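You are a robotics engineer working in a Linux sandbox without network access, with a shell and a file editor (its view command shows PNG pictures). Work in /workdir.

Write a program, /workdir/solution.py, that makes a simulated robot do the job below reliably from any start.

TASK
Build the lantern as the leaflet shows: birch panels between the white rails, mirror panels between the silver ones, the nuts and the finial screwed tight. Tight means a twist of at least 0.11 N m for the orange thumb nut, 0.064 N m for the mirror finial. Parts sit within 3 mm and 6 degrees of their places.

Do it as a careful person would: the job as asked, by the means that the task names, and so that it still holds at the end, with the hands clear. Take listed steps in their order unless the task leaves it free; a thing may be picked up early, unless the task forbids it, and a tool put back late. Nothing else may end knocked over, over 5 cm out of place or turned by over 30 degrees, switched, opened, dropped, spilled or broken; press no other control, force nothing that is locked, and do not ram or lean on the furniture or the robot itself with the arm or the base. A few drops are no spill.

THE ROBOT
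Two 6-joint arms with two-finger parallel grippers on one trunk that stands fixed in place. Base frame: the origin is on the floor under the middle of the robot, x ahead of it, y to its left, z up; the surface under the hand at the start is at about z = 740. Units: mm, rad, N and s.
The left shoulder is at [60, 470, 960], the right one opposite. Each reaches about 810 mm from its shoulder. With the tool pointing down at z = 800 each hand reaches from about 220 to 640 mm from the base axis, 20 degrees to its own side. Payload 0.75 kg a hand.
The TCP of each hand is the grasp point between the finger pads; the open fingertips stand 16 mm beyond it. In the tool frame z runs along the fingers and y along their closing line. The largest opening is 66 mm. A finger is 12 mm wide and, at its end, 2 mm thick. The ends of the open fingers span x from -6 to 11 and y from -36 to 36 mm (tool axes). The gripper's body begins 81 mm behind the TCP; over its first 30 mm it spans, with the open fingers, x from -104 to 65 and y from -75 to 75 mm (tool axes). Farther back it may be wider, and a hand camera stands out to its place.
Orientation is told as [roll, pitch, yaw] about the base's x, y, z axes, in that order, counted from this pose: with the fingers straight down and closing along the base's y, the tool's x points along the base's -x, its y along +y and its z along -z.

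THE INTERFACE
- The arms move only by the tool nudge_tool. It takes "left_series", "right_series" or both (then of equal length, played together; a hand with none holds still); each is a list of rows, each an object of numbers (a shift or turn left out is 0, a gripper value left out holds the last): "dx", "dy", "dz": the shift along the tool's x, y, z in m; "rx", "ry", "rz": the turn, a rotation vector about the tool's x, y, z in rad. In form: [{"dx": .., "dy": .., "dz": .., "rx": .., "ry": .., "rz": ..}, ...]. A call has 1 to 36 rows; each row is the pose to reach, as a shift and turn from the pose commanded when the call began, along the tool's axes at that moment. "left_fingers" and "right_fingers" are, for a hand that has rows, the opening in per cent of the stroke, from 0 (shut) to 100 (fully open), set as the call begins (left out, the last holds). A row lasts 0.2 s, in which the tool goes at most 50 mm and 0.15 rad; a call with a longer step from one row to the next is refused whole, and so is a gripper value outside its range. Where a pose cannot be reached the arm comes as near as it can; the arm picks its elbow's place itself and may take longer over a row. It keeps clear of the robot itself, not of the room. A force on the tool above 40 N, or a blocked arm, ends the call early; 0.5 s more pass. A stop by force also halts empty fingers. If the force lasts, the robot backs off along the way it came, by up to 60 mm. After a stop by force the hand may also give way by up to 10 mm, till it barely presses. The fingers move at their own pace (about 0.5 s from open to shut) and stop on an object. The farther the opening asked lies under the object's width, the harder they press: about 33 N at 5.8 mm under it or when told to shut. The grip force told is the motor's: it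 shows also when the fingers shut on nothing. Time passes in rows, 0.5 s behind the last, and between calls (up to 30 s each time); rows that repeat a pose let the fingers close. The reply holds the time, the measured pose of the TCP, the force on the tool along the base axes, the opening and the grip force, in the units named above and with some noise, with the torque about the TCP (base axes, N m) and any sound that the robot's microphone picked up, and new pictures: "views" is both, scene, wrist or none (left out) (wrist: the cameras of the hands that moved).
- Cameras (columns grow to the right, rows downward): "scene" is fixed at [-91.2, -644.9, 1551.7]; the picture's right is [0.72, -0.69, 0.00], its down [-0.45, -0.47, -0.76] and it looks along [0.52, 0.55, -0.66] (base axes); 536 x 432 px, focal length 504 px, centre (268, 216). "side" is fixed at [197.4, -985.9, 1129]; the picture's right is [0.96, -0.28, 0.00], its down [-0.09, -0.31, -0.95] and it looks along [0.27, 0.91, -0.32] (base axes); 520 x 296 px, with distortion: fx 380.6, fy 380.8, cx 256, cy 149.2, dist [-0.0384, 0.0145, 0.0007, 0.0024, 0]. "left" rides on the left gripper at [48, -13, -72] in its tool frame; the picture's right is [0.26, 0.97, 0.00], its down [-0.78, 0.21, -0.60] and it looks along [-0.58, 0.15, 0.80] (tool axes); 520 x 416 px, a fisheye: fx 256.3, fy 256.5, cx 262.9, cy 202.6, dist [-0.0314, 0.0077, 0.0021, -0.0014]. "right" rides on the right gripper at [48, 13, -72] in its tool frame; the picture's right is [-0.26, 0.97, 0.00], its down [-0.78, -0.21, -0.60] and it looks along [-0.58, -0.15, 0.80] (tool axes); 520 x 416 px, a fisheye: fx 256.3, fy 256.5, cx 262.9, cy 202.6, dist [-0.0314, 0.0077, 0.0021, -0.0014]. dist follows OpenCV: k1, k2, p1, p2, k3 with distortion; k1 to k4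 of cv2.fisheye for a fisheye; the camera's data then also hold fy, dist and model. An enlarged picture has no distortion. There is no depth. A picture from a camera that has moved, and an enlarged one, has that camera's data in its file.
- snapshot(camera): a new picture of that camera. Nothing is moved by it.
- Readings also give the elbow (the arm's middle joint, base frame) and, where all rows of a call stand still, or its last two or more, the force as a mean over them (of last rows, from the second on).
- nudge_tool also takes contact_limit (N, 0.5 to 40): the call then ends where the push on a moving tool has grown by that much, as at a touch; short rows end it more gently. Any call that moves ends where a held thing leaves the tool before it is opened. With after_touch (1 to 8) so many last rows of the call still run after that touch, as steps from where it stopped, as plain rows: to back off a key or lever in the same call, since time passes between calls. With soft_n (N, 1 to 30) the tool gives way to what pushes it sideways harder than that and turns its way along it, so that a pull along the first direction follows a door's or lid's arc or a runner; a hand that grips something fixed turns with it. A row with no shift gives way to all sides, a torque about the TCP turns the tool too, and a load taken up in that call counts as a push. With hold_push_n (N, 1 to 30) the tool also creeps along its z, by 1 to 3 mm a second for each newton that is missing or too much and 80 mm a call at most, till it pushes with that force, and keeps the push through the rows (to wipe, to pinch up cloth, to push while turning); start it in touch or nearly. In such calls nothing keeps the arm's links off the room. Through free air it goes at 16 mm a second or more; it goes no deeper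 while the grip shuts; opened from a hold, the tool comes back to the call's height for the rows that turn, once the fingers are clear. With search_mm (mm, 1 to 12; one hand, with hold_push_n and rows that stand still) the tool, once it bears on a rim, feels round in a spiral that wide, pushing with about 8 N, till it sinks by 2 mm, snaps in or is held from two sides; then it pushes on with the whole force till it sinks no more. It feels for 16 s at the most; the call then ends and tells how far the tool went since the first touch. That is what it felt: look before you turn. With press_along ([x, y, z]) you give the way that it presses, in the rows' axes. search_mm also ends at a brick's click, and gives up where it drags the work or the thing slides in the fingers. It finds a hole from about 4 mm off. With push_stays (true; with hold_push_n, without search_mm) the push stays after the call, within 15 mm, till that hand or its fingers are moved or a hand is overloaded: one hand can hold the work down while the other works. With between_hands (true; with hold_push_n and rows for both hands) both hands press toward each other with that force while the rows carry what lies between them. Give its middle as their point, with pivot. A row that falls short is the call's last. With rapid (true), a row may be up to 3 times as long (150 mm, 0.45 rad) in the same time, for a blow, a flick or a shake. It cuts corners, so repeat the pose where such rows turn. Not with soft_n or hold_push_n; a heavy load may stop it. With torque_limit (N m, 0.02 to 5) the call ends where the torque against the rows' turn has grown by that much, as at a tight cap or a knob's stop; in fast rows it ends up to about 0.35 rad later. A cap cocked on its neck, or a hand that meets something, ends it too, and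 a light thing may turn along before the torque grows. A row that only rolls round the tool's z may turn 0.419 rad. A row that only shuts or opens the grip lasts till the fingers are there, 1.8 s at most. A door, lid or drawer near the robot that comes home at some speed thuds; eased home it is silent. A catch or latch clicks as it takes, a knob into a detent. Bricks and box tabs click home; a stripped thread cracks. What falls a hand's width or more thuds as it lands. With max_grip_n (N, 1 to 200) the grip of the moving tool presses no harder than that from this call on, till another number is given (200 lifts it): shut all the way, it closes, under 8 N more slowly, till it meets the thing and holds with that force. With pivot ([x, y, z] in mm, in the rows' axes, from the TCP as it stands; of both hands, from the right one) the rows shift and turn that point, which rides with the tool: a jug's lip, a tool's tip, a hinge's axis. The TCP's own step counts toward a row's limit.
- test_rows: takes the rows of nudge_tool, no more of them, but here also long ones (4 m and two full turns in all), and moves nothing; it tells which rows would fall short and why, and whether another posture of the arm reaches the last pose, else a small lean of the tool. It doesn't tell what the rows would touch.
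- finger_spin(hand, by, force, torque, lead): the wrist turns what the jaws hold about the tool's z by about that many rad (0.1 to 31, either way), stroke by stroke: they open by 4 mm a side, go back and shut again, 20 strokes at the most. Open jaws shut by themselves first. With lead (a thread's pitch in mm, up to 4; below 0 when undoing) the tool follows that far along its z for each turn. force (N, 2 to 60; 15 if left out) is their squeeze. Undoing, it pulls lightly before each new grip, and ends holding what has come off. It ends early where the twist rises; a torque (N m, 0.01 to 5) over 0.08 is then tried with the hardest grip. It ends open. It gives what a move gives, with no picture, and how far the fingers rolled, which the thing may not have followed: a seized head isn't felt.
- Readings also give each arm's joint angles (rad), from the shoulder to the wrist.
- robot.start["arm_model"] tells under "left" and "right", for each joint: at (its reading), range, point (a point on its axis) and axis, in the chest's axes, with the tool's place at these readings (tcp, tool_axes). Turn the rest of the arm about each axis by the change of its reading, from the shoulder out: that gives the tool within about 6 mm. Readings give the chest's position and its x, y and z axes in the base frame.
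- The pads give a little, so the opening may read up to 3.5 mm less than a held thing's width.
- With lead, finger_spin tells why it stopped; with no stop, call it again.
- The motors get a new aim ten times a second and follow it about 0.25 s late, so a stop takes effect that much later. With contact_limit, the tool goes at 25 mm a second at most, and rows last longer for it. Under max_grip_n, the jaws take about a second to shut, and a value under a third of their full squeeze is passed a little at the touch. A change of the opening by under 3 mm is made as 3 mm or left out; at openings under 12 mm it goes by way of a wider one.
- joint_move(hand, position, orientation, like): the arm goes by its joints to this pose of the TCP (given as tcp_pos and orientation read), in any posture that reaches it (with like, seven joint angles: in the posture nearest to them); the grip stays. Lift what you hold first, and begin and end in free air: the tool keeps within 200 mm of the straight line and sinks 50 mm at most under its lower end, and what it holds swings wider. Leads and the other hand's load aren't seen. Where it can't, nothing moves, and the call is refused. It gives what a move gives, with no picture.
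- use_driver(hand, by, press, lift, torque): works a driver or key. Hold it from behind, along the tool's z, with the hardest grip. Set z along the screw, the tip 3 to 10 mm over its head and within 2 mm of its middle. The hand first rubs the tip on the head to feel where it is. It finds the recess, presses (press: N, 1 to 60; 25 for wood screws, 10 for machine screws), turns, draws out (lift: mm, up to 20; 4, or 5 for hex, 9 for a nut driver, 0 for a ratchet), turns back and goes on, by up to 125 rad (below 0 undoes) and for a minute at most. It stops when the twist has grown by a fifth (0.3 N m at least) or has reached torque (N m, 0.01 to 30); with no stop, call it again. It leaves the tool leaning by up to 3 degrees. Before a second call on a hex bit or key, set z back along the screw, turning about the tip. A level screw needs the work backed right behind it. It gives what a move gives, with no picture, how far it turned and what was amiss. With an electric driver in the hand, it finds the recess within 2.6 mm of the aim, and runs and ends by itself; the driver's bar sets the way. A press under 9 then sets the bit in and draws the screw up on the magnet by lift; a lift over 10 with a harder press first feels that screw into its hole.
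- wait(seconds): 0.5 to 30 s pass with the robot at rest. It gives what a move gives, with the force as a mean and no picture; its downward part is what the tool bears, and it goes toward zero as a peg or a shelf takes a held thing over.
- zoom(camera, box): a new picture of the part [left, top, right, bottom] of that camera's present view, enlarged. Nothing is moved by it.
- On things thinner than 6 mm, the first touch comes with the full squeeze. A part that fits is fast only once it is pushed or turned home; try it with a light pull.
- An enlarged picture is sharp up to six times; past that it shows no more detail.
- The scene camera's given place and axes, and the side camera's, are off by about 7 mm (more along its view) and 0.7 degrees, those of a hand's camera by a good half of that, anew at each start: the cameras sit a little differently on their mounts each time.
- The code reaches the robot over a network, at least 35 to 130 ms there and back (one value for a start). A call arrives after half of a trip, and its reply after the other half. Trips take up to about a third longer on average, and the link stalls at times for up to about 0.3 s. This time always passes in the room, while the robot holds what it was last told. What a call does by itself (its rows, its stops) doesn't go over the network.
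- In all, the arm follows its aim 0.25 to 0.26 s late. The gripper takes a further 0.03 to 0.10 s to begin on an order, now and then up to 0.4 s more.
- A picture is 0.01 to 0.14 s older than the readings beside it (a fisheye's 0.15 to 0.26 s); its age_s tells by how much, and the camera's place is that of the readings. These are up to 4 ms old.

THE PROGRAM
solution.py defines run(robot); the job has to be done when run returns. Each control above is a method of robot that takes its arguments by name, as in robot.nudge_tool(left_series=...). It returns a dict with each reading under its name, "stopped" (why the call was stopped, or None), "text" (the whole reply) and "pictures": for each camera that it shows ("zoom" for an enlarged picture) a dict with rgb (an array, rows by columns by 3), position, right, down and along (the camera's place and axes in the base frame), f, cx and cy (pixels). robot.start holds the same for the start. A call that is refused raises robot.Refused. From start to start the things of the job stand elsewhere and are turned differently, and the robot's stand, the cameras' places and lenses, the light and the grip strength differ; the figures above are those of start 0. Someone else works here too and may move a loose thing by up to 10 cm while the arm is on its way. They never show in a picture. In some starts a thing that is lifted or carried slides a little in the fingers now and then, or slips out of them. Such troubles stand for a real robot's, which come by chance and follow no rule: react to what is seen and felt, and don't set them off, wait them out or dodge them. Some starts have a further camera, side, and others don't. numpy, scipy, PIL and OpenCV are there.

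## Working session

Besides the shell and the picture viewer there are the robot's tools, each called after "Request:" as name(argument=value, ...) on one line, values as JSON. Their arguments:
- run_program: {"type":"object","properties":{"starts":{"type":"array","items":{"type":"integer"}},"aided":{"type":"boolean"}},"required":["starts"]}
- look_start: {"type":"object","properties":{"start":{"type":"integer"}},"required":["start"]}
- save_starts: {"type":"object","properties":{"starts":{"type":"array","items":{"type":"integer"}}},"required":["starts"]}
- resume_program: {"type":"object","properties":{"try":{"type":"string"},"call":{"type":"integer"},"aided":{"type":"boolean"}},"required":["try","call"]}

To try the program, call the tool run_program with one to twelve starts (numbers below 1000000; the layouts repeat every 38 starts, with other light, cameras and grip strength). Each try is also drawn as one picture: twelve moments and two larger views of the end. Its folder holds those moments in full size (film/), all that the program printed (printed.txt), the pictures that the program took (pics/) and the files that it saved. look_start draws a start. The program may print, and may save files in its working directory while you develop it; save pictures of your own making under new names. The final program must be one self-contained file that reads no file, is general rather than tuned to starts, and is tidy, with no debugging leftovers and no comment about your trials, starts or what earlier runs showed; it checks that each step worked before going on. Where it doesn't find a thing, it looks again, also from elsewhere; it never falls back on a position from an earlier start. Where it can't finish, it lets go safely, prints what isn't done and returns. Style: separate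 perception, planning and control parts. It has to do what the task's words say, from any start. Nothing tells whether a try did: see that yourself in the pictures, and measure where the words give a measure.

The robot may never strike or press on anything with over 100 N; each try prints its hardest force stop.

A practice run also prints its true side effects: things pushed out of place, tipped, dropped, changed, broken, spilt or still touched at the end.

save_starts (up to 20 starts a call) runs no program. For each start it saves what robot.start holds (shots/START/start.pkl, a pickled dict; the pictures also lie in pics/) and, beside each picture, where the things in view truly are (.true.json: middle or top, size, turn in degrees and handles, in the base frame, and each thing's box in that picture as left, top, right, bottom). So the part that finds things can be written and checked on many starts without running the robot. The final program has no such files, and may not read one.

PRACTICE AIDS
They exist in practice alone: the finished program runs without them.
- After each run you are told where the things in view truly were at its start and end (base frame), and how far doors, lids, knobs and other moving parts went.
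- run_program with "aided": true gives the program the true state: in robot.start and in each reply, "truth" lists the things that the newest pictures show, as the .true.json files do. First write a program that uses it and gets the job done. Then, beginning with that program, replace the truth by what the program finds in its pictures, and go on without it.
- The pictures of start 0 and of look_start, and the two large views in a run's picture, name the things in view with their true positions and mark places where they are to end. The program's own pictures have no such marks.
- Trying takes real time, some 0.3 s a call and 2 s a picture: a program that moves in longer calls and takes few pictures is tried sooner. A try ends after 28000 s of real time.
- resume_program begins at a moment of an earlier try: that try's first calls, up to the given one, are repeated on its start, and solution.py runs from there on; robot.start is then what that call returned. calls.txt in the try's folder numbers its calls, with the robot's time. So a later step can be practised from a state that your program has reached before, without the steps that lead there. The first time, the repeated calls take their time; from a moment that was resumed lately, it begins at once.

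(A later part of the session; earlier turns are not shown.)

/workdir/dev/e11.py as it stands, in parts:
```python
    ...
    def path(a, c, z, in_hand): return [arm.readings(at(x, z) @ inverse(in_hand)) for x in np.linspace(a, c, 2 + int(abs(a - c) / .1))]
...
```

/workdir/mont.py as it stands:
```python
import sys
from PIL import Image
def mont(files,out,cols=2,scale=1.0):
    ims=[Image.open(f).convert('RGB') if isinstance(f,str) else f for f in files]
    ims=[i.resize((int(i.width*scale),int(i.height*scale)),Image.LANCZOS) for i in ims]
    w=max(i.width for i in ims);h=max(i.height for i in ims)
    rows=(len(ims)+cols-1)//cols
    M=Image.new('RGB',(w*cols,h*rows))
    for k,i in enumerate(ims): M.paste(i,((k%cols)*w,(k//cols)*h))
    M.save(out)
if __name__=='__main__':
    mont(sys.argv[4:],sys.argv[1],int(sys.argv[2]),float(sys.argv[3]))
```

Request:
run_program(starts=[3802,3807,3811,3815,3819,3823,3828,3831,3835,3838])

```text
start 3802: the program ran to its end; ended at 1655 s after 922 calls; force stops 0; side effects: none; picture: runs/029_start3802/film.png
truly, at the start (base frame, mm): battery candle middle [456.0, -163.0, 787.0], turned 77.0 degrees; silver post middle [365.0, 135.0, 797.0], turned -90.0 degrees; birch panel middle [520.0, 145.0, 797.0], turned -90.0 degrees; silver post middle [365.0, 215.0, 797.0], turned -90.0 degrees; mirror panel middle [605.0, 185.0, 797.0], turned -90.0 degrees; silver post middle [365.0, 295.0, 797.0], turned -90.0 degrees; birch panel middle [520.0, 235.0, 797.0], turned -90.0 degrees; silver post middle [425.0, 175.0, 797.0], turned -90.0 degrees; mirror panel middle [605.0, 275.0, 797.0], turned -90.0 degrees; silver post middle [425.0, 255.0, 797.0], turned -90.0 degrees; birch panel middle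 [520.0, 325.0, 797.0], turned -90.0 degrees; silver post middle [425.0, 335.0, 797.0], turned -90.0 degrees; mirror panel middle [605.0, 365.0, 797.0], turned -90.0 degrees; top frame middle [565.0, -422.0, 754.0], turned 99.0 degrees; lantern roof middle [578.0, -230.0, 774.0], turned -32.0 degrees; orange thumb nut middle [365.0, -255.0, 760.0], turned -90.0 degrees
truly, at the end (base frame, mm): battery candle middle [490.0, -15.0, 803.0], turned 84.0 degrees; silver post middle [546.0, -49.0, 813.0], turned -131.0 degrees; birch panel middle [462.0, 34.0, 813.0], turned 29.0 degrees; silver post middle [435.0, 20.0, 813.0], turned -162.0 degrees; mirror panel middle [434.0, -15.0, 813.0], turned -91.0 degrees; silver post middle [434.0, -45.0, 813.0], turned 98.0 degrees; birch panel middle [460.0, -62.0, 813.0], turned -31.0 degrees; silver post middle [492.0, 51.0, 813.0], turned -113.0 degrees; mirror panel middle [518.0, 35.0, 813.0], turned -32.0 degrees; silver post middle [489.0, -79.0, 813.0], turned 125.0 degrees; birch panel middle [547.0, -18.0, 813.0], turned -91.0 degrees; silver post middle [547.0, 17.0, 813.0], turned 79.0 degrees; mirror panel middle [516.0, -64.0, 813.0], turned -152.0 degrees; top frame middle [491.0, -15.0, 865.0], turned -91.0 degrees; lantern roof middle [491.0, -14.0, 887.0], turned 28.0 degrees; orange thumb nut middle [546.0, -48.0, 880.0], turned 65.0 degrees
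The lantern is built.

start 3807: the program ran to its end; ended at 1664 s after 993 calls; force stops 0; side effects: none; picture: runs/029_start3807/film.png
truly, at the start (base frame, mm): battery candle middle [283.0, 80.0, 787.0], turned -21.0 degrees; silver post middle [315.0, 235.0, 797.0], turned -90.0 degrees; birch panel middle [470.0, 245.0, 797.0], turned -90.0 degrees; silver post middle [315.0, 315.0, 797.0], turned -90.0 degrees; mirror panel middle [555.0, 285.0, 797.0], turned -90.0 degrees; silver post middle [315.0, 395.0, 797.0], turned -90.0 degrees; birch panel middle [470.0, 335.0, 797.0], turned -90.0 degrees; silver post middle [375.0, 275.0, 797.0], turned -90.0 degrees; mirror panel middle [555.0, 375.0, 797.0], turned -90.0 degrees; silver post middle [375.0, 355.0, 797.0], turned -90.0 degrees; birch panel middle [470.0, 425.0, 797.0], turned -90.0 degrees; silver post middle [375.0, 435.0, 797.0], turned -90.0 degrees; mirror panel middle [555.0, 465.0, 797.0], turned -90.0 degrees; top frame middle [468.0, -326.0, 754.0], turned -86.0 degrees; lantern roof middle [491.0, -151.0, 774.0], turned -10.0 degrees; orange thumb nut middle [307.0, -148.0, 760.0], turned 77.0 degrees
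truly, at the end (base frame, mm): battery candle middle [440.0, 86.0, 803.0], turned -26.0 degrees; silver post middle [496.0, 53.0, 813.0], turned -40.0 degrees; birch panel middle [496.0, 86.0, 813.0], turned -91.0 degrees; silver post middle [384.0, 119.0, 813.0], turned -54.0 degrees; mirror panel middle [468.0, 135.0, 813.0], turned -31.0 degrees; silver post middle [383.0, 54.0, 813.0], turned -70.0 degrees; birch panel middle [412.0, 135.0, 813.0], turned 29.0 degrees; silver post middle [497.0, 118.0, 813.0], turned -98.0 degrees; mirror panel middle [470.0, 38.0, 813.0], turned 29.0 degrees; silver post middle [441.0, 151.0, 813.0], turned -98.0 degrees; birch panel middle [410.0, 38.0, 813.0], turned -31.0 degrees; silver post middle [440.0, 21.0, 813.0], turned -53.0 degrees; mirror panel middle [384.0, 88.0, 813.0], turned -91.0 degrees; top frame middle [439.0, 87.0, 865.0], turned 150.0 degrees; lantern roof middle [440.0, 87.0, 887.0], turned -32.0 degrees; orange thumb nut middle [496.0, 53.0, 880.0], turned 101.0 degrees
The lantern is built.

start 3811: the program ran to its end; ended at 1719 s after 993 calls; force stops 0; side effects: none; picture: runs/029_start3811/film.png
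truly, at the start (base frame, mm): battery candle middle [328.0, 58.0, 787.0], turned 31.0 degrees; silver post middle [365.0, 235.0, 797.0], turned -90.0 degrees; birch panel middle [520.0, 245.0, 797.0], turned -90.0 degrees; silver post middle [365.0, 315.0, 797.0], turned -90.0 degrees; mirror panel middle [605.0, 285.0, 797.0], turned -90.0 degrees; silver post middle [365.0, 395.0, 797.0], turned -90.0 degrees; birch panel middle [520.0, 335.0, 797.0], turned -90.0 degrees; silver post middle [425.0, 275.0, 797.0], turned -90.0 degrees; mirror panel middle [605.0, 375.0, 797.0], turned -90.0 degrees; silver post middle [425.0, 355.0, 797.0], turned -90.0 degrees; birch panel middle [520.0, 425.0, 797.0], turned -90.0 degrees; silver post middle [425.0, 435.0, 797.0], turned -90.0 degrees; mirror panel middle [605.0, 465.0, 797.0], turned -90.0 degrees; top frame middle [510.0, -336.0, 754.0], turned 93.0 degrees; lantern roof middle [561.0, -150.0, 774.0], turned 174.0 degrees; orange thumb nut middle [365.0, -155.0, 760.0], turned -90.0 degrees
truly, at the end (base frame, mm): battery candle middle [489.0, 85.0, 803.0], turned 38.0 degrees; silver post middle [546.0, 52.0, 813.0], turned 142.0 degrees; birch panel middle [546.0, 85.0, 813.0], turned -91.0 degrees; silver post middle [434.0, 118.0, 813.0], turned -112.0 degrees; mirror panel middle [434.0, 84.0, 813.0], turned -91.0 degrees; silver post middle [433.0, 53.0, 813.0], turned -168.0 degrees; birch panel middle [461.0, 133.0, 813.0], turned 29.0 degrees; silver post middle [547.0, 116.0, 813.0], turned -144.0 degrees; mirror panel middle [518.0, 134.0, 813.0], turned -31.0 degrees; silver post middle [491.0, 150.0, 813.0], turned -110.0 degrees; birch panel middle [460.0, 37.0, 813.0], turned -31.0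 degrees; silver post middle [489.0, 20.0, 813.0], turned 173.0 degrees; mirror panel middle [516.0, 35.0, 813.0], turned 29.0 degrees; top frame middle [491.0, 86.0, 865.0], turned 29.0 degrees; lantern roof middle [490.0, 85.0, 887.0], turned 147.0 degrees; orange thumb nut middle [546.0, 52.0, 880.0], turned -80.0 degrees
Setback: the finial isn't where it was.
The lantern is built.

start 3815: the program ran to its end; ended at 1995 s after 1182 calls; force stops 0; side effects: none; picture: runs/029_start3815/film.png
truly, at the start (base frame, mm): battery candle middle [429.0, -100.0, 787.0], turned 8.0 degrees; silver post middle [365.0, 185.0, 797.0], turned -90.0 degrees; birch panel middle [520.0, 195.0, 797.0], turned -90.0 degrees; silver post middle [365.0, 265.0, 797.0], turned -90.0 degrees; mirror panel middle [605.0, 235.0, 797.0], turned -90.0 degrees; silver post middle [365.0, 345.0, 797.0], turned -90.0 degrees; birch panel middle [520.0, 285.0, 797.0], turned -90.0 degrees; silver post middle [425.0, 225.0, 797.0], turned -90.0 degrees; mirror panel middle [605.0, 325.0, 797.0], turned -90.0 degrees; silver post middle [425.0, 305.0, 797.0], turned -90.0 degrees; birch panel middle [520.0, 375.0, 797.0], turned -90.0 degrees; silver post middle [425.0, 385.0, 797.0], turned -90.0 degrees; mirror panel middle [605.0, 415.0, 797.0], turned -90.0 degrees; top frame middle [573.0, -351.0, 754.0], turned 28.0 degrees; lantern roof middle [550.0, -130.0, 774.0], turned -90.0 degrees; orange thumb nut middle [382.0, -216.0, 760.0], turned -146.0 degrees
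truly, at the end (base frame, mm): battery candle middle [490.0, 34.0, 803.0], turned 80.0 degrees; silver post middle [546.0, 0.0, 813.0], turned 127.0 degrees; birch panel middle [465.0, 85.0, 813.0], turned 28.0 degrees; silver post middle [436.0, 70.0, 813.0], turned -94.0 degrees; mirror panel middle [435.0, 35.0, 813.0], turned -92.0 degrees; silver post middle [434.0, 5.0, 813.0], turned -161.0 degrees; birch panel middle [547.0, 31.0, 813.0], turned 88.0 degrees; silver post middle [548.0, 65.0, 813.0], turned -44.0 degrees; mirror panel middle [520.0, 83.0, 813.0], turned -32.0 degrees; silver post middle [493.0, 100.0, 813.0], turned -58.0 degrees; birch panel middle [460.0, -12.0, 813.0], turned -33.0 degrees; silver post middle [489.0, -30.0, 813.0], turned 92.0 degrees; mirror panel middle [517.0, -15.0, 813.0], turned -152.0 degrees; top frame middle [491.0, 36.0, 865.0], turned 148.0 degrees; lantern roof middle [492.0, 35.0, 887.0], turned -154.0 degrees; orange thumb nut middle [546.0, 0.0, 880.0], turned 16.0 degrees
Setback: the candle slipped out of the fingers.
Setback: the candle slipped out of the fingers.
Setback: the mirror panel doesn't go into its place.
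The lantern is built.

start 3819: the program ran to its end; ended at 1606 s after 956 calls; force stops 0; side effects: none; picture: runs/029_start3819/film.png
truly, at the start (base frame, mm): battery candle middle [438.0, -120.0, 787.0], turned 2.0 degrees; silver post middle [365.0, 235.0, 797.0], turned -90.0 degrees; birch panel middle [520.0, 245.0, 797.0], turned -90.0 degrees; silver post middle [365.0, 315.0, 797.0], turned -90.0 degrees; mirror panel middle [605.0, 285.0, 797.0], turned -90.0 degrees; silver post middle [365.0, 395.0, 797.0], turned -90.0 degrees; birch panel middle [520.0, 335.0, 797.0], turned -90.0 degrees; silver post middle [425.0, 275.0, 797.0], turned -90.0 degrees; mirror panel middle [605.0, 375.0, 797.0], turned -90.0 degrees; silver post middle [425.0, 355.0, 797.0], turned -90.0 degrees; birch panel middle [520.0, 425.0, 797.0], turned -90.0 degrees; silver post middle [425.0, 435.0, 797.0], turned -90.0 degrees; mirror panel middle [605.0, 465.0, 797.0], turned -90.0 degrees; top frame middle [526.0, -334.0, 754.0], turned -120.0 degrees; lantern roof middle [346.0, 96.0, 774.0], turned -103.0 degrees; orange thumb nut middle [365.0, -155.0, 760.0], turned -90.0 degrees
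truly, at the end (base frame, mm): battery candle middle [490.0, 85.0, 803.0], turned 7.0 degrees; silver post middle [493.0, 150.0, 813.0], turned -100.0 degrees; birch panel middle [547.0, 82.0, 813.0], turned -92.0 degrees; silver post middle [436.0, 120.0, 813.0], turned -103.0 degrees; mirror panel middle [434.0, 87.0, 813.0], turned -92.0 degrees; silver post middle [433.0, 55.0, 813.0], turned -85.0 degrees; birch panel middle [464.0, 135.0, 813.0], turned 28.0 degrees; silver post middle [548.0, 115.0, 813.0], turned -55.0 degrees; mirror panel middle [519.0, 134.0, 813.0], turned -32.0 degrees; silver post middle [546.0, 51.0, 813.0], turned 50.0 degrees; birch panel middle [460.0, 38.0, 813.0], turned -32.0 degrees; silver post middle [488.0, 21.0, 813.0], turned -67.0 degrees; mirror panel middle [517.0, 35.0, 813.0], turned -152.0 degrees; top frame middle [492.0, 86.0, 865.0], turned 28.0 degrees; lantern roof middle [491.0, 85.0, 887.0], turned -154.0 degrees; orange thumb nut middle [546.0, 50.0, 880.0], turned -63.0 degrees
The lantern is built.

start 3823: the program ran to its end; ended at 1766 s after 972 calls; force stops 0; side effects: none; picture: runs/029_start3823/film.png
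truly, at the start (base frame, mm): battery candle middle [418.0, -143.0, 787.0], turned -72.0 degrees; silver post middle [365.0, 185.0, 797.0], turned -90.0 degrees; birch panel middle [520.0, 195.0, 797.0], turned -90.0 degrees; silver post middle [365.0, 265.0, 797.0], turned -90.0 degrees; mirror panel middle [605.0, 235.0, 797.0], turned -90.0 degrees; silver post middle [365.0, 345.0, 797.0], turned -90.0 degrees; birch panel middle [520.0, 285.0, 797.0], turned -90.0 degrees; silver post middle [425.0, 225.0, 797.0], turned -90.0 degrees; mirror panel middle [605.0, 325.0, 797.0], turned -90.0 degrees; silver post middle [425.0, 305.0, 797.0], turned -90.0 degrees; birch panel middle [520.0, 375.0, 797.0], turned -90.0 degrees; silver post middle [425.0, 385.0, 797.0], turned -90.0 degrees; mirror panel middle [605.0, 415.0, 797.0], turned -90.0 degrees; top frame middle [555.0, -286.0, 754.0], turned -90.0 degrees; lantern roof middle [550.0, -130.0, 774.0], turned -90.0 degrees; orange thumb nut middle [365.0, -205.0, 760.0], turned -90.0 degrees
truly, at the end (base frame, mm): battery candle middle [491.0, 35.0, 803.0], turned 152.0 degrees; silver post middle [492.0, 100.0, 813.0], turned -67.0 degrees; birch panel middle [463.0, 85.0, 813.0], turned 29.0 degrees; silver post middle [435.0, 69.0, 813.0], turned -101.0 degrees; mirror panel middle [435.0, 36.0, 813.0], turned -92.0 degrees; silver post middle [434.0, 5.0, 813.0], turned -69.0 degrees; birch panel middle [547.0, 33.0, 813.0], turned 88.0 degrees; silver post middle [548.0, 66.0, 813.0], turned -128.0 degrees; mirror panel middle [519.0, 84.0, 813.0], turned -32.0 degrees; silver post middle [489.0, -30.0, 813.0], turned 37.0 degrees; birch panel middle [461.0, -12.0, 813.0], turned -32.0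 degrees; silver post middle [546.0, 1.0, 813.0], turned 45.0 degrees; mirror panel middle [518.0, -14.0, 813.0], turned -151.0 degrees; top frame middle [491.0, 36.0, 865.0], turned 28.0 degrees; lantern roof middle [490.0, 36.0, 887.0], turned -94.0 degrees; orange thumb nut middle [546.0, 1.0, 880.0], turned 115.0 degrees
The lantern is built.

start 3828: the program ran to its end; ended at 1669 s after 957 calls; force stops 0; side effects: none; picture: runs/029_start3828/film.png
truly, at the start (base frame, mm): battery candle middle [372.0, 24.0, 787.0], turned 160.0 degrees; silver post middle [365.0, 185.0, 797.0], turned -90.0 degrees; birch panel middle [520.0, 195.0, 797.0], turned -90.0 degrees; silver post middle [365.0, 265.0, 797.0], turned -90.0 degrees; mirror panel middle [605.0, 235.0, 797.0], turned -90.0 degrees; silver post middle [365.0, 345.0, 797.0], turned -90.0 degrees; birch panel middle [520.0, 285.0, 797.0], turned -90.0 degrees; silver post middle [425.0, 225.0, 797.0], turned -90.0 degrees; mirror panel middle [605.0, 325.0, 797.0], turned -90.0 degrees; silver post middle [425.0, 305.0, 797.0], turned -90.0 degrees; birch panel middle [520.0, 375.0, 797.0], turned -90.0 degrees; silver post middle [425.0, 385.0, 797.0], turned -90.0 degrees; mirror panel middle [605.0, 415.0, 797.0], turned -90.0 degrees; top frame middle [555.0, -286.0, 754.0], turned -90.0 degrees; lantern roof middle [550.0, -130.0, 774.0], turned -90.0 degrees; orange thumb nut middle [347.0, -199.0, 760.0], turned 108.0 degrees
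truly, at the end (base frame, mm): battery candle middle [490.0, 34.0, 803.0], turned 152.0 degrees; silver post middle [548.0, 66.0, 813.0], turned 128.0 degrees; birch panel middle [463.0, 83.0, 813.0], turned 29.0 degrees; silver post middle [436.0, 69.0, 813.0], turned -114.0 degrees; mirror panel middle [434.0, 38.0, 813.0], turned -91.0 degrees; silver post middle [546.0, 1.0, 813.0], turned 95.0 degrees; birch panel middle [547.0, 31.0, 813.0], turned 89.0 degrees; silver post middle [492.0, 100.0, 813.0], turned -137.0 degrees; mirror panel middle [521.0, 82.0, 813.0], turned -31.0 degrees; silver post middle [489.0, -30.0, 813.0], turned 98.0 degrees; birch panel middle [460.0, -13.0, 813.0], turned 148.0 degrees; silver post middle [434.0, 4.0, 813.0], turned -160.0 degrees; mirror panel middle [516.0, -16.0, 813.0], turned -151.0 degrees; top frame middle [492.0, 35.0, 865.0], turned 28.0 degrees; lantern roof middle [490.0, 35.0, 887.0], turned -153.0 degrees; orange thumb nut middle [492.0, 99.0, 880.0], turned 49.0 degrees
The lantern is built.

start 3831: the program ran to its end; ended at 1720 s after 984 calls; force stops 0; side effects: none; picture: runs/029_start3831/film.png
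truly, at the start (base frame, mm): battery candle middle [339.0, 60.0, 787.0], turned 80.0 degrees; silver post middle [365.0, 235.0, 797.0], turned -90.0 degrees; birch panel middle [520.0, 245.0, 797.0], turned -90.0 degrees; silver post middle [365.0, 315.0, 797.0], turned -90.0 degrees; mirror panel middle [605.0, 285.0, 797.0], turned -90.0 degrees; silver post middle [365.0, 395.0, 797.0], turned -90.0 degrees; birch panel middle [520.0, 335.0, 797.0], turned -90.0 degrees; silver post middle [425.0, 275.0, 797.0], turned -90.0 degrees; mirror panel middle [605.0, 375.0, 797.0], turned -90.0 degrees; silver post middle [425.0, 355.0, 797.0], turned -90.0 degrees; birch panel middle [520.0, 425.0, 797.0], turned -90.0 degrees; silver post middle [425.0, 435.0, 797.0], turned -90.0 degrees; mirror panel middle [605.0, 465.0, 797.0], turned -90.0 degrees; top frame middle [499.0, -346.0, 754.0], turned 69.0 degrees; lantern roof middle [528.0, -59.0, 774.0], turned -2.0 degrees; orange thumb nut middle [345.0, -150.0, 760.0], turned -104.0 degrees
truly, at the end (base frame, mm): battery candle middle [491.0, 85.0, 803.0], turned 84.0 degrees; silver post middle [546.0, 51.0, 813.0], turned 51.0 degrees; birch panel middle [547.0, 85.0, 813.0], turned -92.0 degrees; silver post middle [435.0, 120.0, 813.0], turned -113.0 degrees; mirror panel middle [434.0, 88.0, 813.0], turned -92.0 degrees; silver post middle [433.0, 55.0, 813.0], turned -83.0 degrees; birch panel middle [464.0, 135.0, 813.0], turned 28.0 degrees; silver post middle [548.0, 116.0, 813.0], turned -144.0 degrees; mirror panel middle [520.0, 133.0, 813.0], turned -32.0 degrees; silver post middle [493.0, 150.0, 813.0], turned -123.0 degrees; birch panel middle [462.0, 36.0, 813.0], turned -32.0 degrees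; silver post middle [488.0, 20.0, 813.0], turned 173.0 degrees; mirror panel middle [519.0, 37.0, 813.0], turned -152.0 degrees; top frame middle [492.0, 86.0, 865.0], turned 28.0 degrees; lantern roof middle [491.0, 86.0, 887.0], turned -34.0 degrees; orange thumb nut middle [545.0, 51.0, 880.0], turned -95.0 degrees
The lantern is built.

start 3835: the program ran to its end; ended at 1880 s after 1039 calls; force stops 0; side effects: none; picture: runs/029_start3835/film.png
truly, at the start (base frame, mm): battery candle middle [423.0, -152.0, 787.0], turned -169.0 degrees; silver post middle [365.0, 185.0, 797.0], turned -90.0 degrees; birch panel middle [520.0, 195.0, 797.0], turned -90.0 degrees; silver post middle [365.0, 265.0, 797.0], turned -90.0 degrees; mirror panel middle [605.0, 235.0, 797.0], turned -90.0 degrees; silver post middle [365.0, 345.0, 797.0], turned -90.0 degrees; birch panel middle [520.0, 285.0, 797.0], turned -90.0 degrees; silver post middle [425.0, 225.0, 797.0], turned -90.0 degrees; mirror panel middle [605.0, 325.0, 797.0], turned -90.0 degrees; silver post middle [425.0, 305.0, 797.0], turned -90.0 degrees; birch panel middle [520.0, 375.0, 797.0], turned -90.0 degrees; silver post middle [425.0, 385.0, 797.0], turned -90.0 degrees; mirror panel middle [605.0, 415.0, 797.0], turned -90.0 degrees; top frame middle [499.0, -370.0, 754.0], turned -71.0 degrees; lantern roof middle [566.0, -147.0, 774.0], turned -134.0 degrees; orange thumb nut middle [365.0, -205.0, 760.0], turned -90.0 degrees
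truly, at the end (base frame, mm): battery candle middle [490.0, 36.0, 803.0], turned 167.0 degrees; silver post middle [548.0, 67.0, 813.0], turned -104.0 degrees; birch panel middle [466.0, 86.0, 813.0], turned 29.0 degrees; silver post middle [545.0, 1.0, 813.0], turned 139.0 degrees; mirror panel middle [434.0, 38.0, 813.0], turned -92.0 degrees; silver post middle [433.0, 5.0, 813.0], turned -159.0 degrees; birch panel middle [547.0, 35.0, 813.0], turned 88.0 degrees; silver post middle [493.0, 101.0, 813.0], turned -131.0 degrees; mirror panel middle [521.0, 83.0, 813.0], turned -32.0 degrees; silver post middle [489.0, -29.0, 813.0], turned 142.0 degrees; birch panel middle [460.0, -12.0, 813.0], turned 148.0 degrees; silver post middle [435.0, 70.0, 813.0], turned -160.0 degrees; mirror panel middle [517.0, -14.0, 813.0], turned 29.0 degrees; top frame middle [490.0, 37.0, 865.0], turned 149.0 degrees; lantern roof middle [491.0, 36.0, 887.0], turned -93.0 degrees; orange thumb nut middle [492.0, 100.0, 880.0], turned 33.0 degrees
Setback: the finial isn't where it was.
The lantern is built.

start 3838: the program ran to its end; ended at 1572 s after 910 calls; force stops 0; side effects: none; picture: runs/029_start3838/film.png
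truly, at the start (base frame, mm): battery candle middle [299.0, -51.0, 787.0], turned 45.0 degrees; silver post middle [315.0, 135.0, 797.0], turned -90.0 degrees; birch panel middle [470.0, 145.0, 797.0], turned -90.0 degrees; silver post middle [315.0, 215.0, 797.0], turned -90.0 degrees; mirror panel middle [555.0, 185.0, 797.0], turned -90.0 degrees; silver post middle [315.0, 295.0, 797.0], turned -90.0 degrees; birch panel middle [470.0, 235.0, 797.0], turned -90.0 degrees; silver post middle [375.0, 175.0, 797.0], turned -90.0 degrees; mirror panel middle [555.0, 275.0, 797.0], turned -90.0 degrees; silver post middle [375.0, 255.0, 797.0], turned -90.0 degrees; birch panel middle [470.0, 325.0, 797.0], turned -90.0 degrees; silver post middle [375.0, 335.0, 797.0], turned -90.0 degrees; mirror panel middle [555.0, 365.0, 797.0], turned -90.0 degrees; top frame middle [461.0, -408.0, 754.0], turned 103.0 degrees; lantern roof middle [504.0, -227.0, 774.0], turned -132.0 degrees; orange thumb nut middle [315.0, -255.0, 760.0], turned -90.0 degrees
truly, at the end (base frame, mm): battery candle middle [440.0, -16.0, 803.0], turned -20.0 degrees; silver post middle [495.0, -48.0, 813.0], turned -134.0 degrees; birch panel middle [410.0, 33.0, 813.0], turned 30.0 degrees; silver post middle [383.0, 18.0, 813.0], turned -113.0 degrees; mirror panel middle [468.0, 33.0, 813.0], turned -30.0 degrees; silver post middle [383.0, -47.0, 813.0], turned 96.0 degrees; birch panel middle [496.0, -16.0, 813.0], turned 90.0 degrees; silver post middle [496.0, 17.0, 813.0], turned -137.0 degrees; mirror panel middle [468.0, -64.0, 813.0], turned -150.0 degrees; silver post middle [440.0, 50.0, 813.0], turned 174.0 degrees; birch panel middle [413.0, -65.0, 813.0], turned 150.0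 degrees; silver post middle [440.0, -80.0, 813.0], turned 103.0 degrees; mirror panel middle [383.0, -16.0, 813.0], turned 90.0 degrees; top frame middle [440.0, -16.0, 865.0], turned -90.0 degrees; lantern roof middle [440.0, -15.0, 887.0], turned -92.0 degrees; orange thumb nut middle [496.0, -48.0, 880.0], turned 61.0 degrees
The lantern is built.
```

```bash
cd /workdir; cmp solution.py final_v8.py && echo same
python3 - <<'E'
import glob, os
from PIL import Image, ImageDraw
from mont import mont
ims=[]
for r in sorted(glob.glob('runs/029_start*')):
    fs=sorted(glob.glob(r+'/pics/*.png'),key=lambda f:int(os.path.basename(f).split('_')[0]))[-2:]
    for f in fs:
        i=Image.open(f).convert('RGB'); i.thumbnail((330,330)); ImageDraw.Draw(i).text((3,3),r[-4:],fill=(255,255,0)); ims.append(i)
    i=Image.open(glob.glob(r+'/film/11_*')[0]).convert('RGB').crop((72,0,568,400)); i.thumbnail((330,330)); ims.append(i)
mont(ims,'/tmp/end_c.png',6,1.0)
import numpy as np
# true end places: posts, birch, mirror, then candle, frame, roof
T={3802:([(546,-49),(435,20),(434,-45),(492,51),(489,-79),(547,17)],[(462,34),(460,-62),(547,-18)],[(434,-15),(518,35),(516,-64)],[(490,-15),(491,-15),(491,-14)]),
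3807:([(496,53),(384,119),(383,54),(497,118),(441,151),(440,21)],[(496,86),(412,135),(410,38)],[(468,135),(470,38),(384,88)],[(440,86),(439,87),(440,87)]),
3811:([(546,52),(434,118),(433,53),(547,116),(491,150),(489,20)],[(546,85),(461,133),(460,37)],[(434,84),(518,134),(516,35)],[(489,85),(491,86),(490,85)]),
3815:([(546,0),(436,70),(434,5),(548,65),(493,100),(489,-30)],[(465,85),(547,31),(460,-12)],[(435,35),(520,83),(517,-15)],[(490,34),(491,36),(492,35)]),
3819:([(493,150),(436,120),(433,55),(548,115),(546,51),(488,21)],[(547,82),(464,135),(460,38)],[(434,87),(519,134),(517,35)],[(490,85),(492,86),(491,85)]),
3823:([(492,100),(435,69),(434,5),(548,66),(489,-30),(546,1)],[(463,85),(547,33),(461,-12)],[(435,36),(519,84),(518,-14)],[(491,35),(491,36),(490,36)]),
3828:([(548,66),(436,69),(546,1),(492,100),(489,-30),(434,4)],[(463,83),(547,31),(460,-13)],[(434,38),(521,82),(516,-16)],[(490,34),(492,35),(490,35)]),
3831:([(546,51),(435,120),(433,55),(548,116),(493,150),(488,20)],[(547,85),(464,135),(462,36)],[(434,88),(520,133),(519,37)],[(491,85),(492,86),(491,86)]),
3835:([(548,67),(545,1),(433,5),(493,101),(489,-29),(435,70)],[(466,86),(547,35),(460,-12)],[(434,38),(521,83),(517,-14)],[(490,36),(490,37),(491,36)]),
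3838:([(495,-48),(383,18),(383,-47),(496,17),(440,50),(440,-80)],[(410,33),(496,-16),(413,-65)],[(468,33),(468,-64),(383,-16)],[(440,-16),(440,-16),(440,-15)])}
for s,(P,B,M,C) in T.items():
    P=np.array(P,float); c=P.mean(0); P=P[np.argsort(np.arctan2(*(P-c).T[::-1]))]; mid=(P+np.roll(P,1,0))/2
    d=[np.linalg.norm(mid-p,axis=1).min() for p in B+M]
    print(s,'panels off',np.round(d,1),'candle/frame/roof off',np.round(np.linalg.norm(np.array(C)-c,axis=1),1))
E
```

```text
same
3802 panels off [2.1 1.5 2.1 2.5 1.8 1.5] candle/frame/roof off [1.  1.  0.5]
3807 panels off [0.7 0.5 1.6 1.1 2.2 1.6] candle/frame/roof off [0.2 1.5 1. ]
3811 panels off [1.1 1.8 1.1 1.6 1.4 1.8] candle/frame/roof off [1.  1.5 0.2]
3815 panels off [0.5 1.5 1.6 2.5 0.7 0.5] candle/frame/roof off [1.4 1.  1. ]
3819 panels off [1.  0.5 0.5 0.7 2.1 1. ] candle/frame/roof off [0.7 1.5 0.5]
3823 panels off [0.7 0.5 0.7 1.1 1.4 0.7] candle/frame/roof off [0.4 0.9 1.1]
3828 panels off [1.8 2.5 1.5 1.8 1.4 2.1] candle/frame/roof off [1.3 1.2 0.8]
3831 panels off [1.5 0.  2.1 0.5 0.5 2.5] candle/frame/roof off [0.6 1.6 0.8]
3835 panels off [2.1 1.1 1.  0.5 1.1 0. ] candle/frame/roof off [0.5 1.3 0.5]
3838 panels off [1.8 0.7 2.1 0.5 0.5 1.5] candle/frame/roof off [1.1 1.1 0.5]
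```

View /tmp/end_c.png

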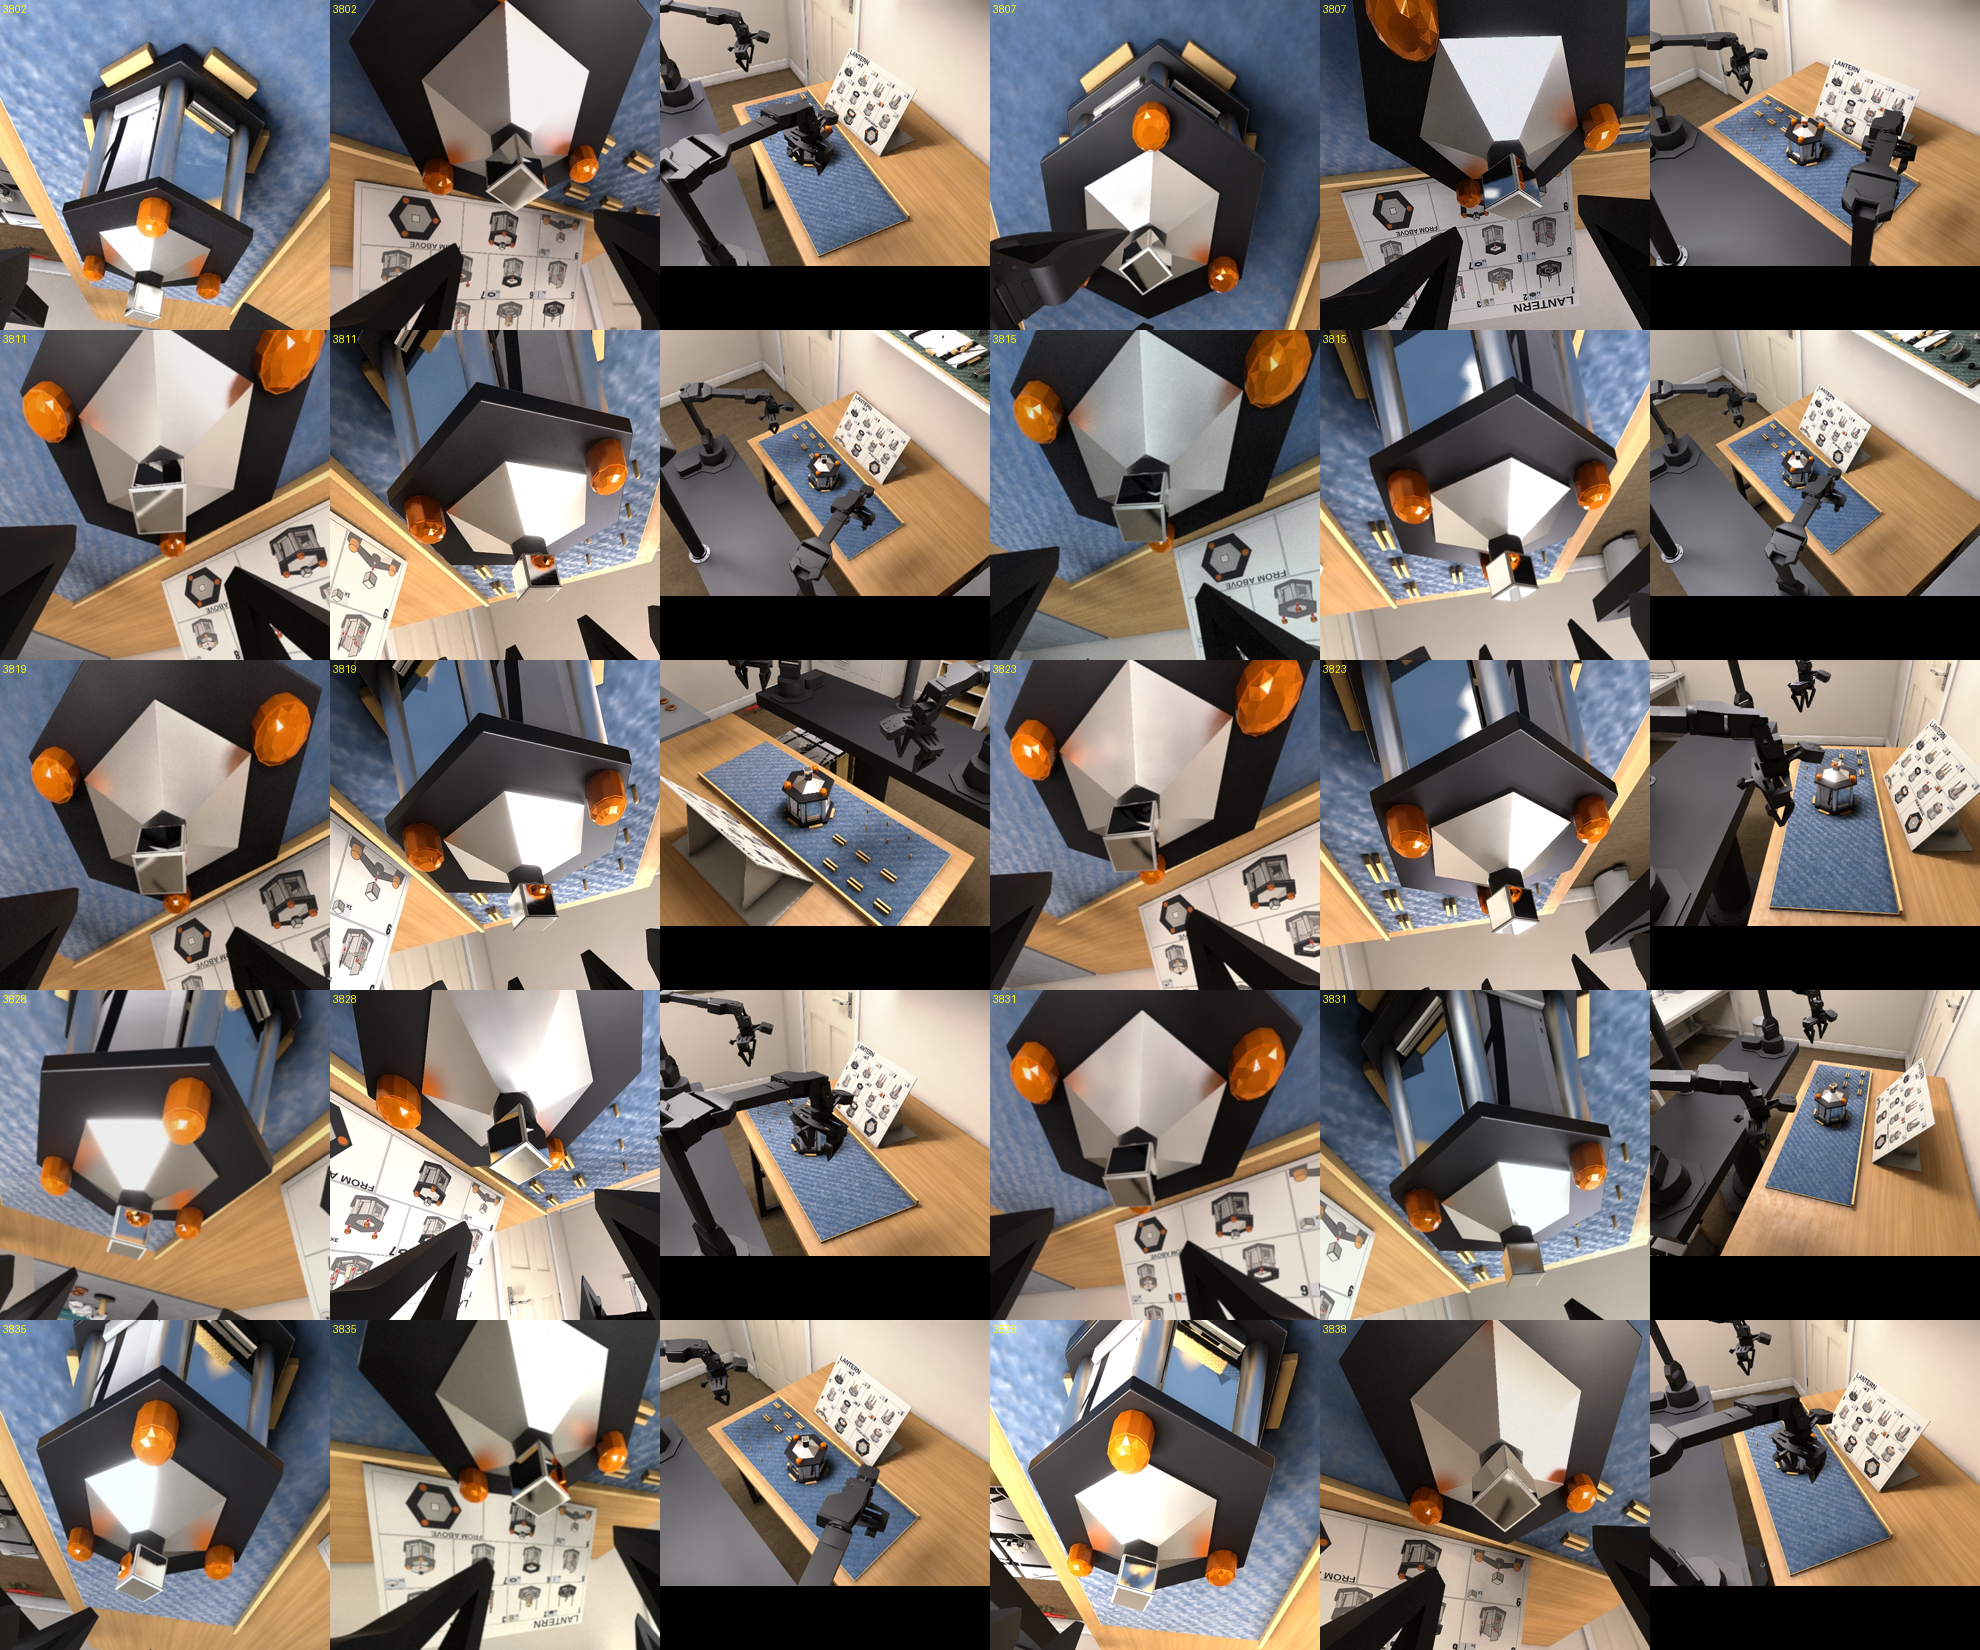

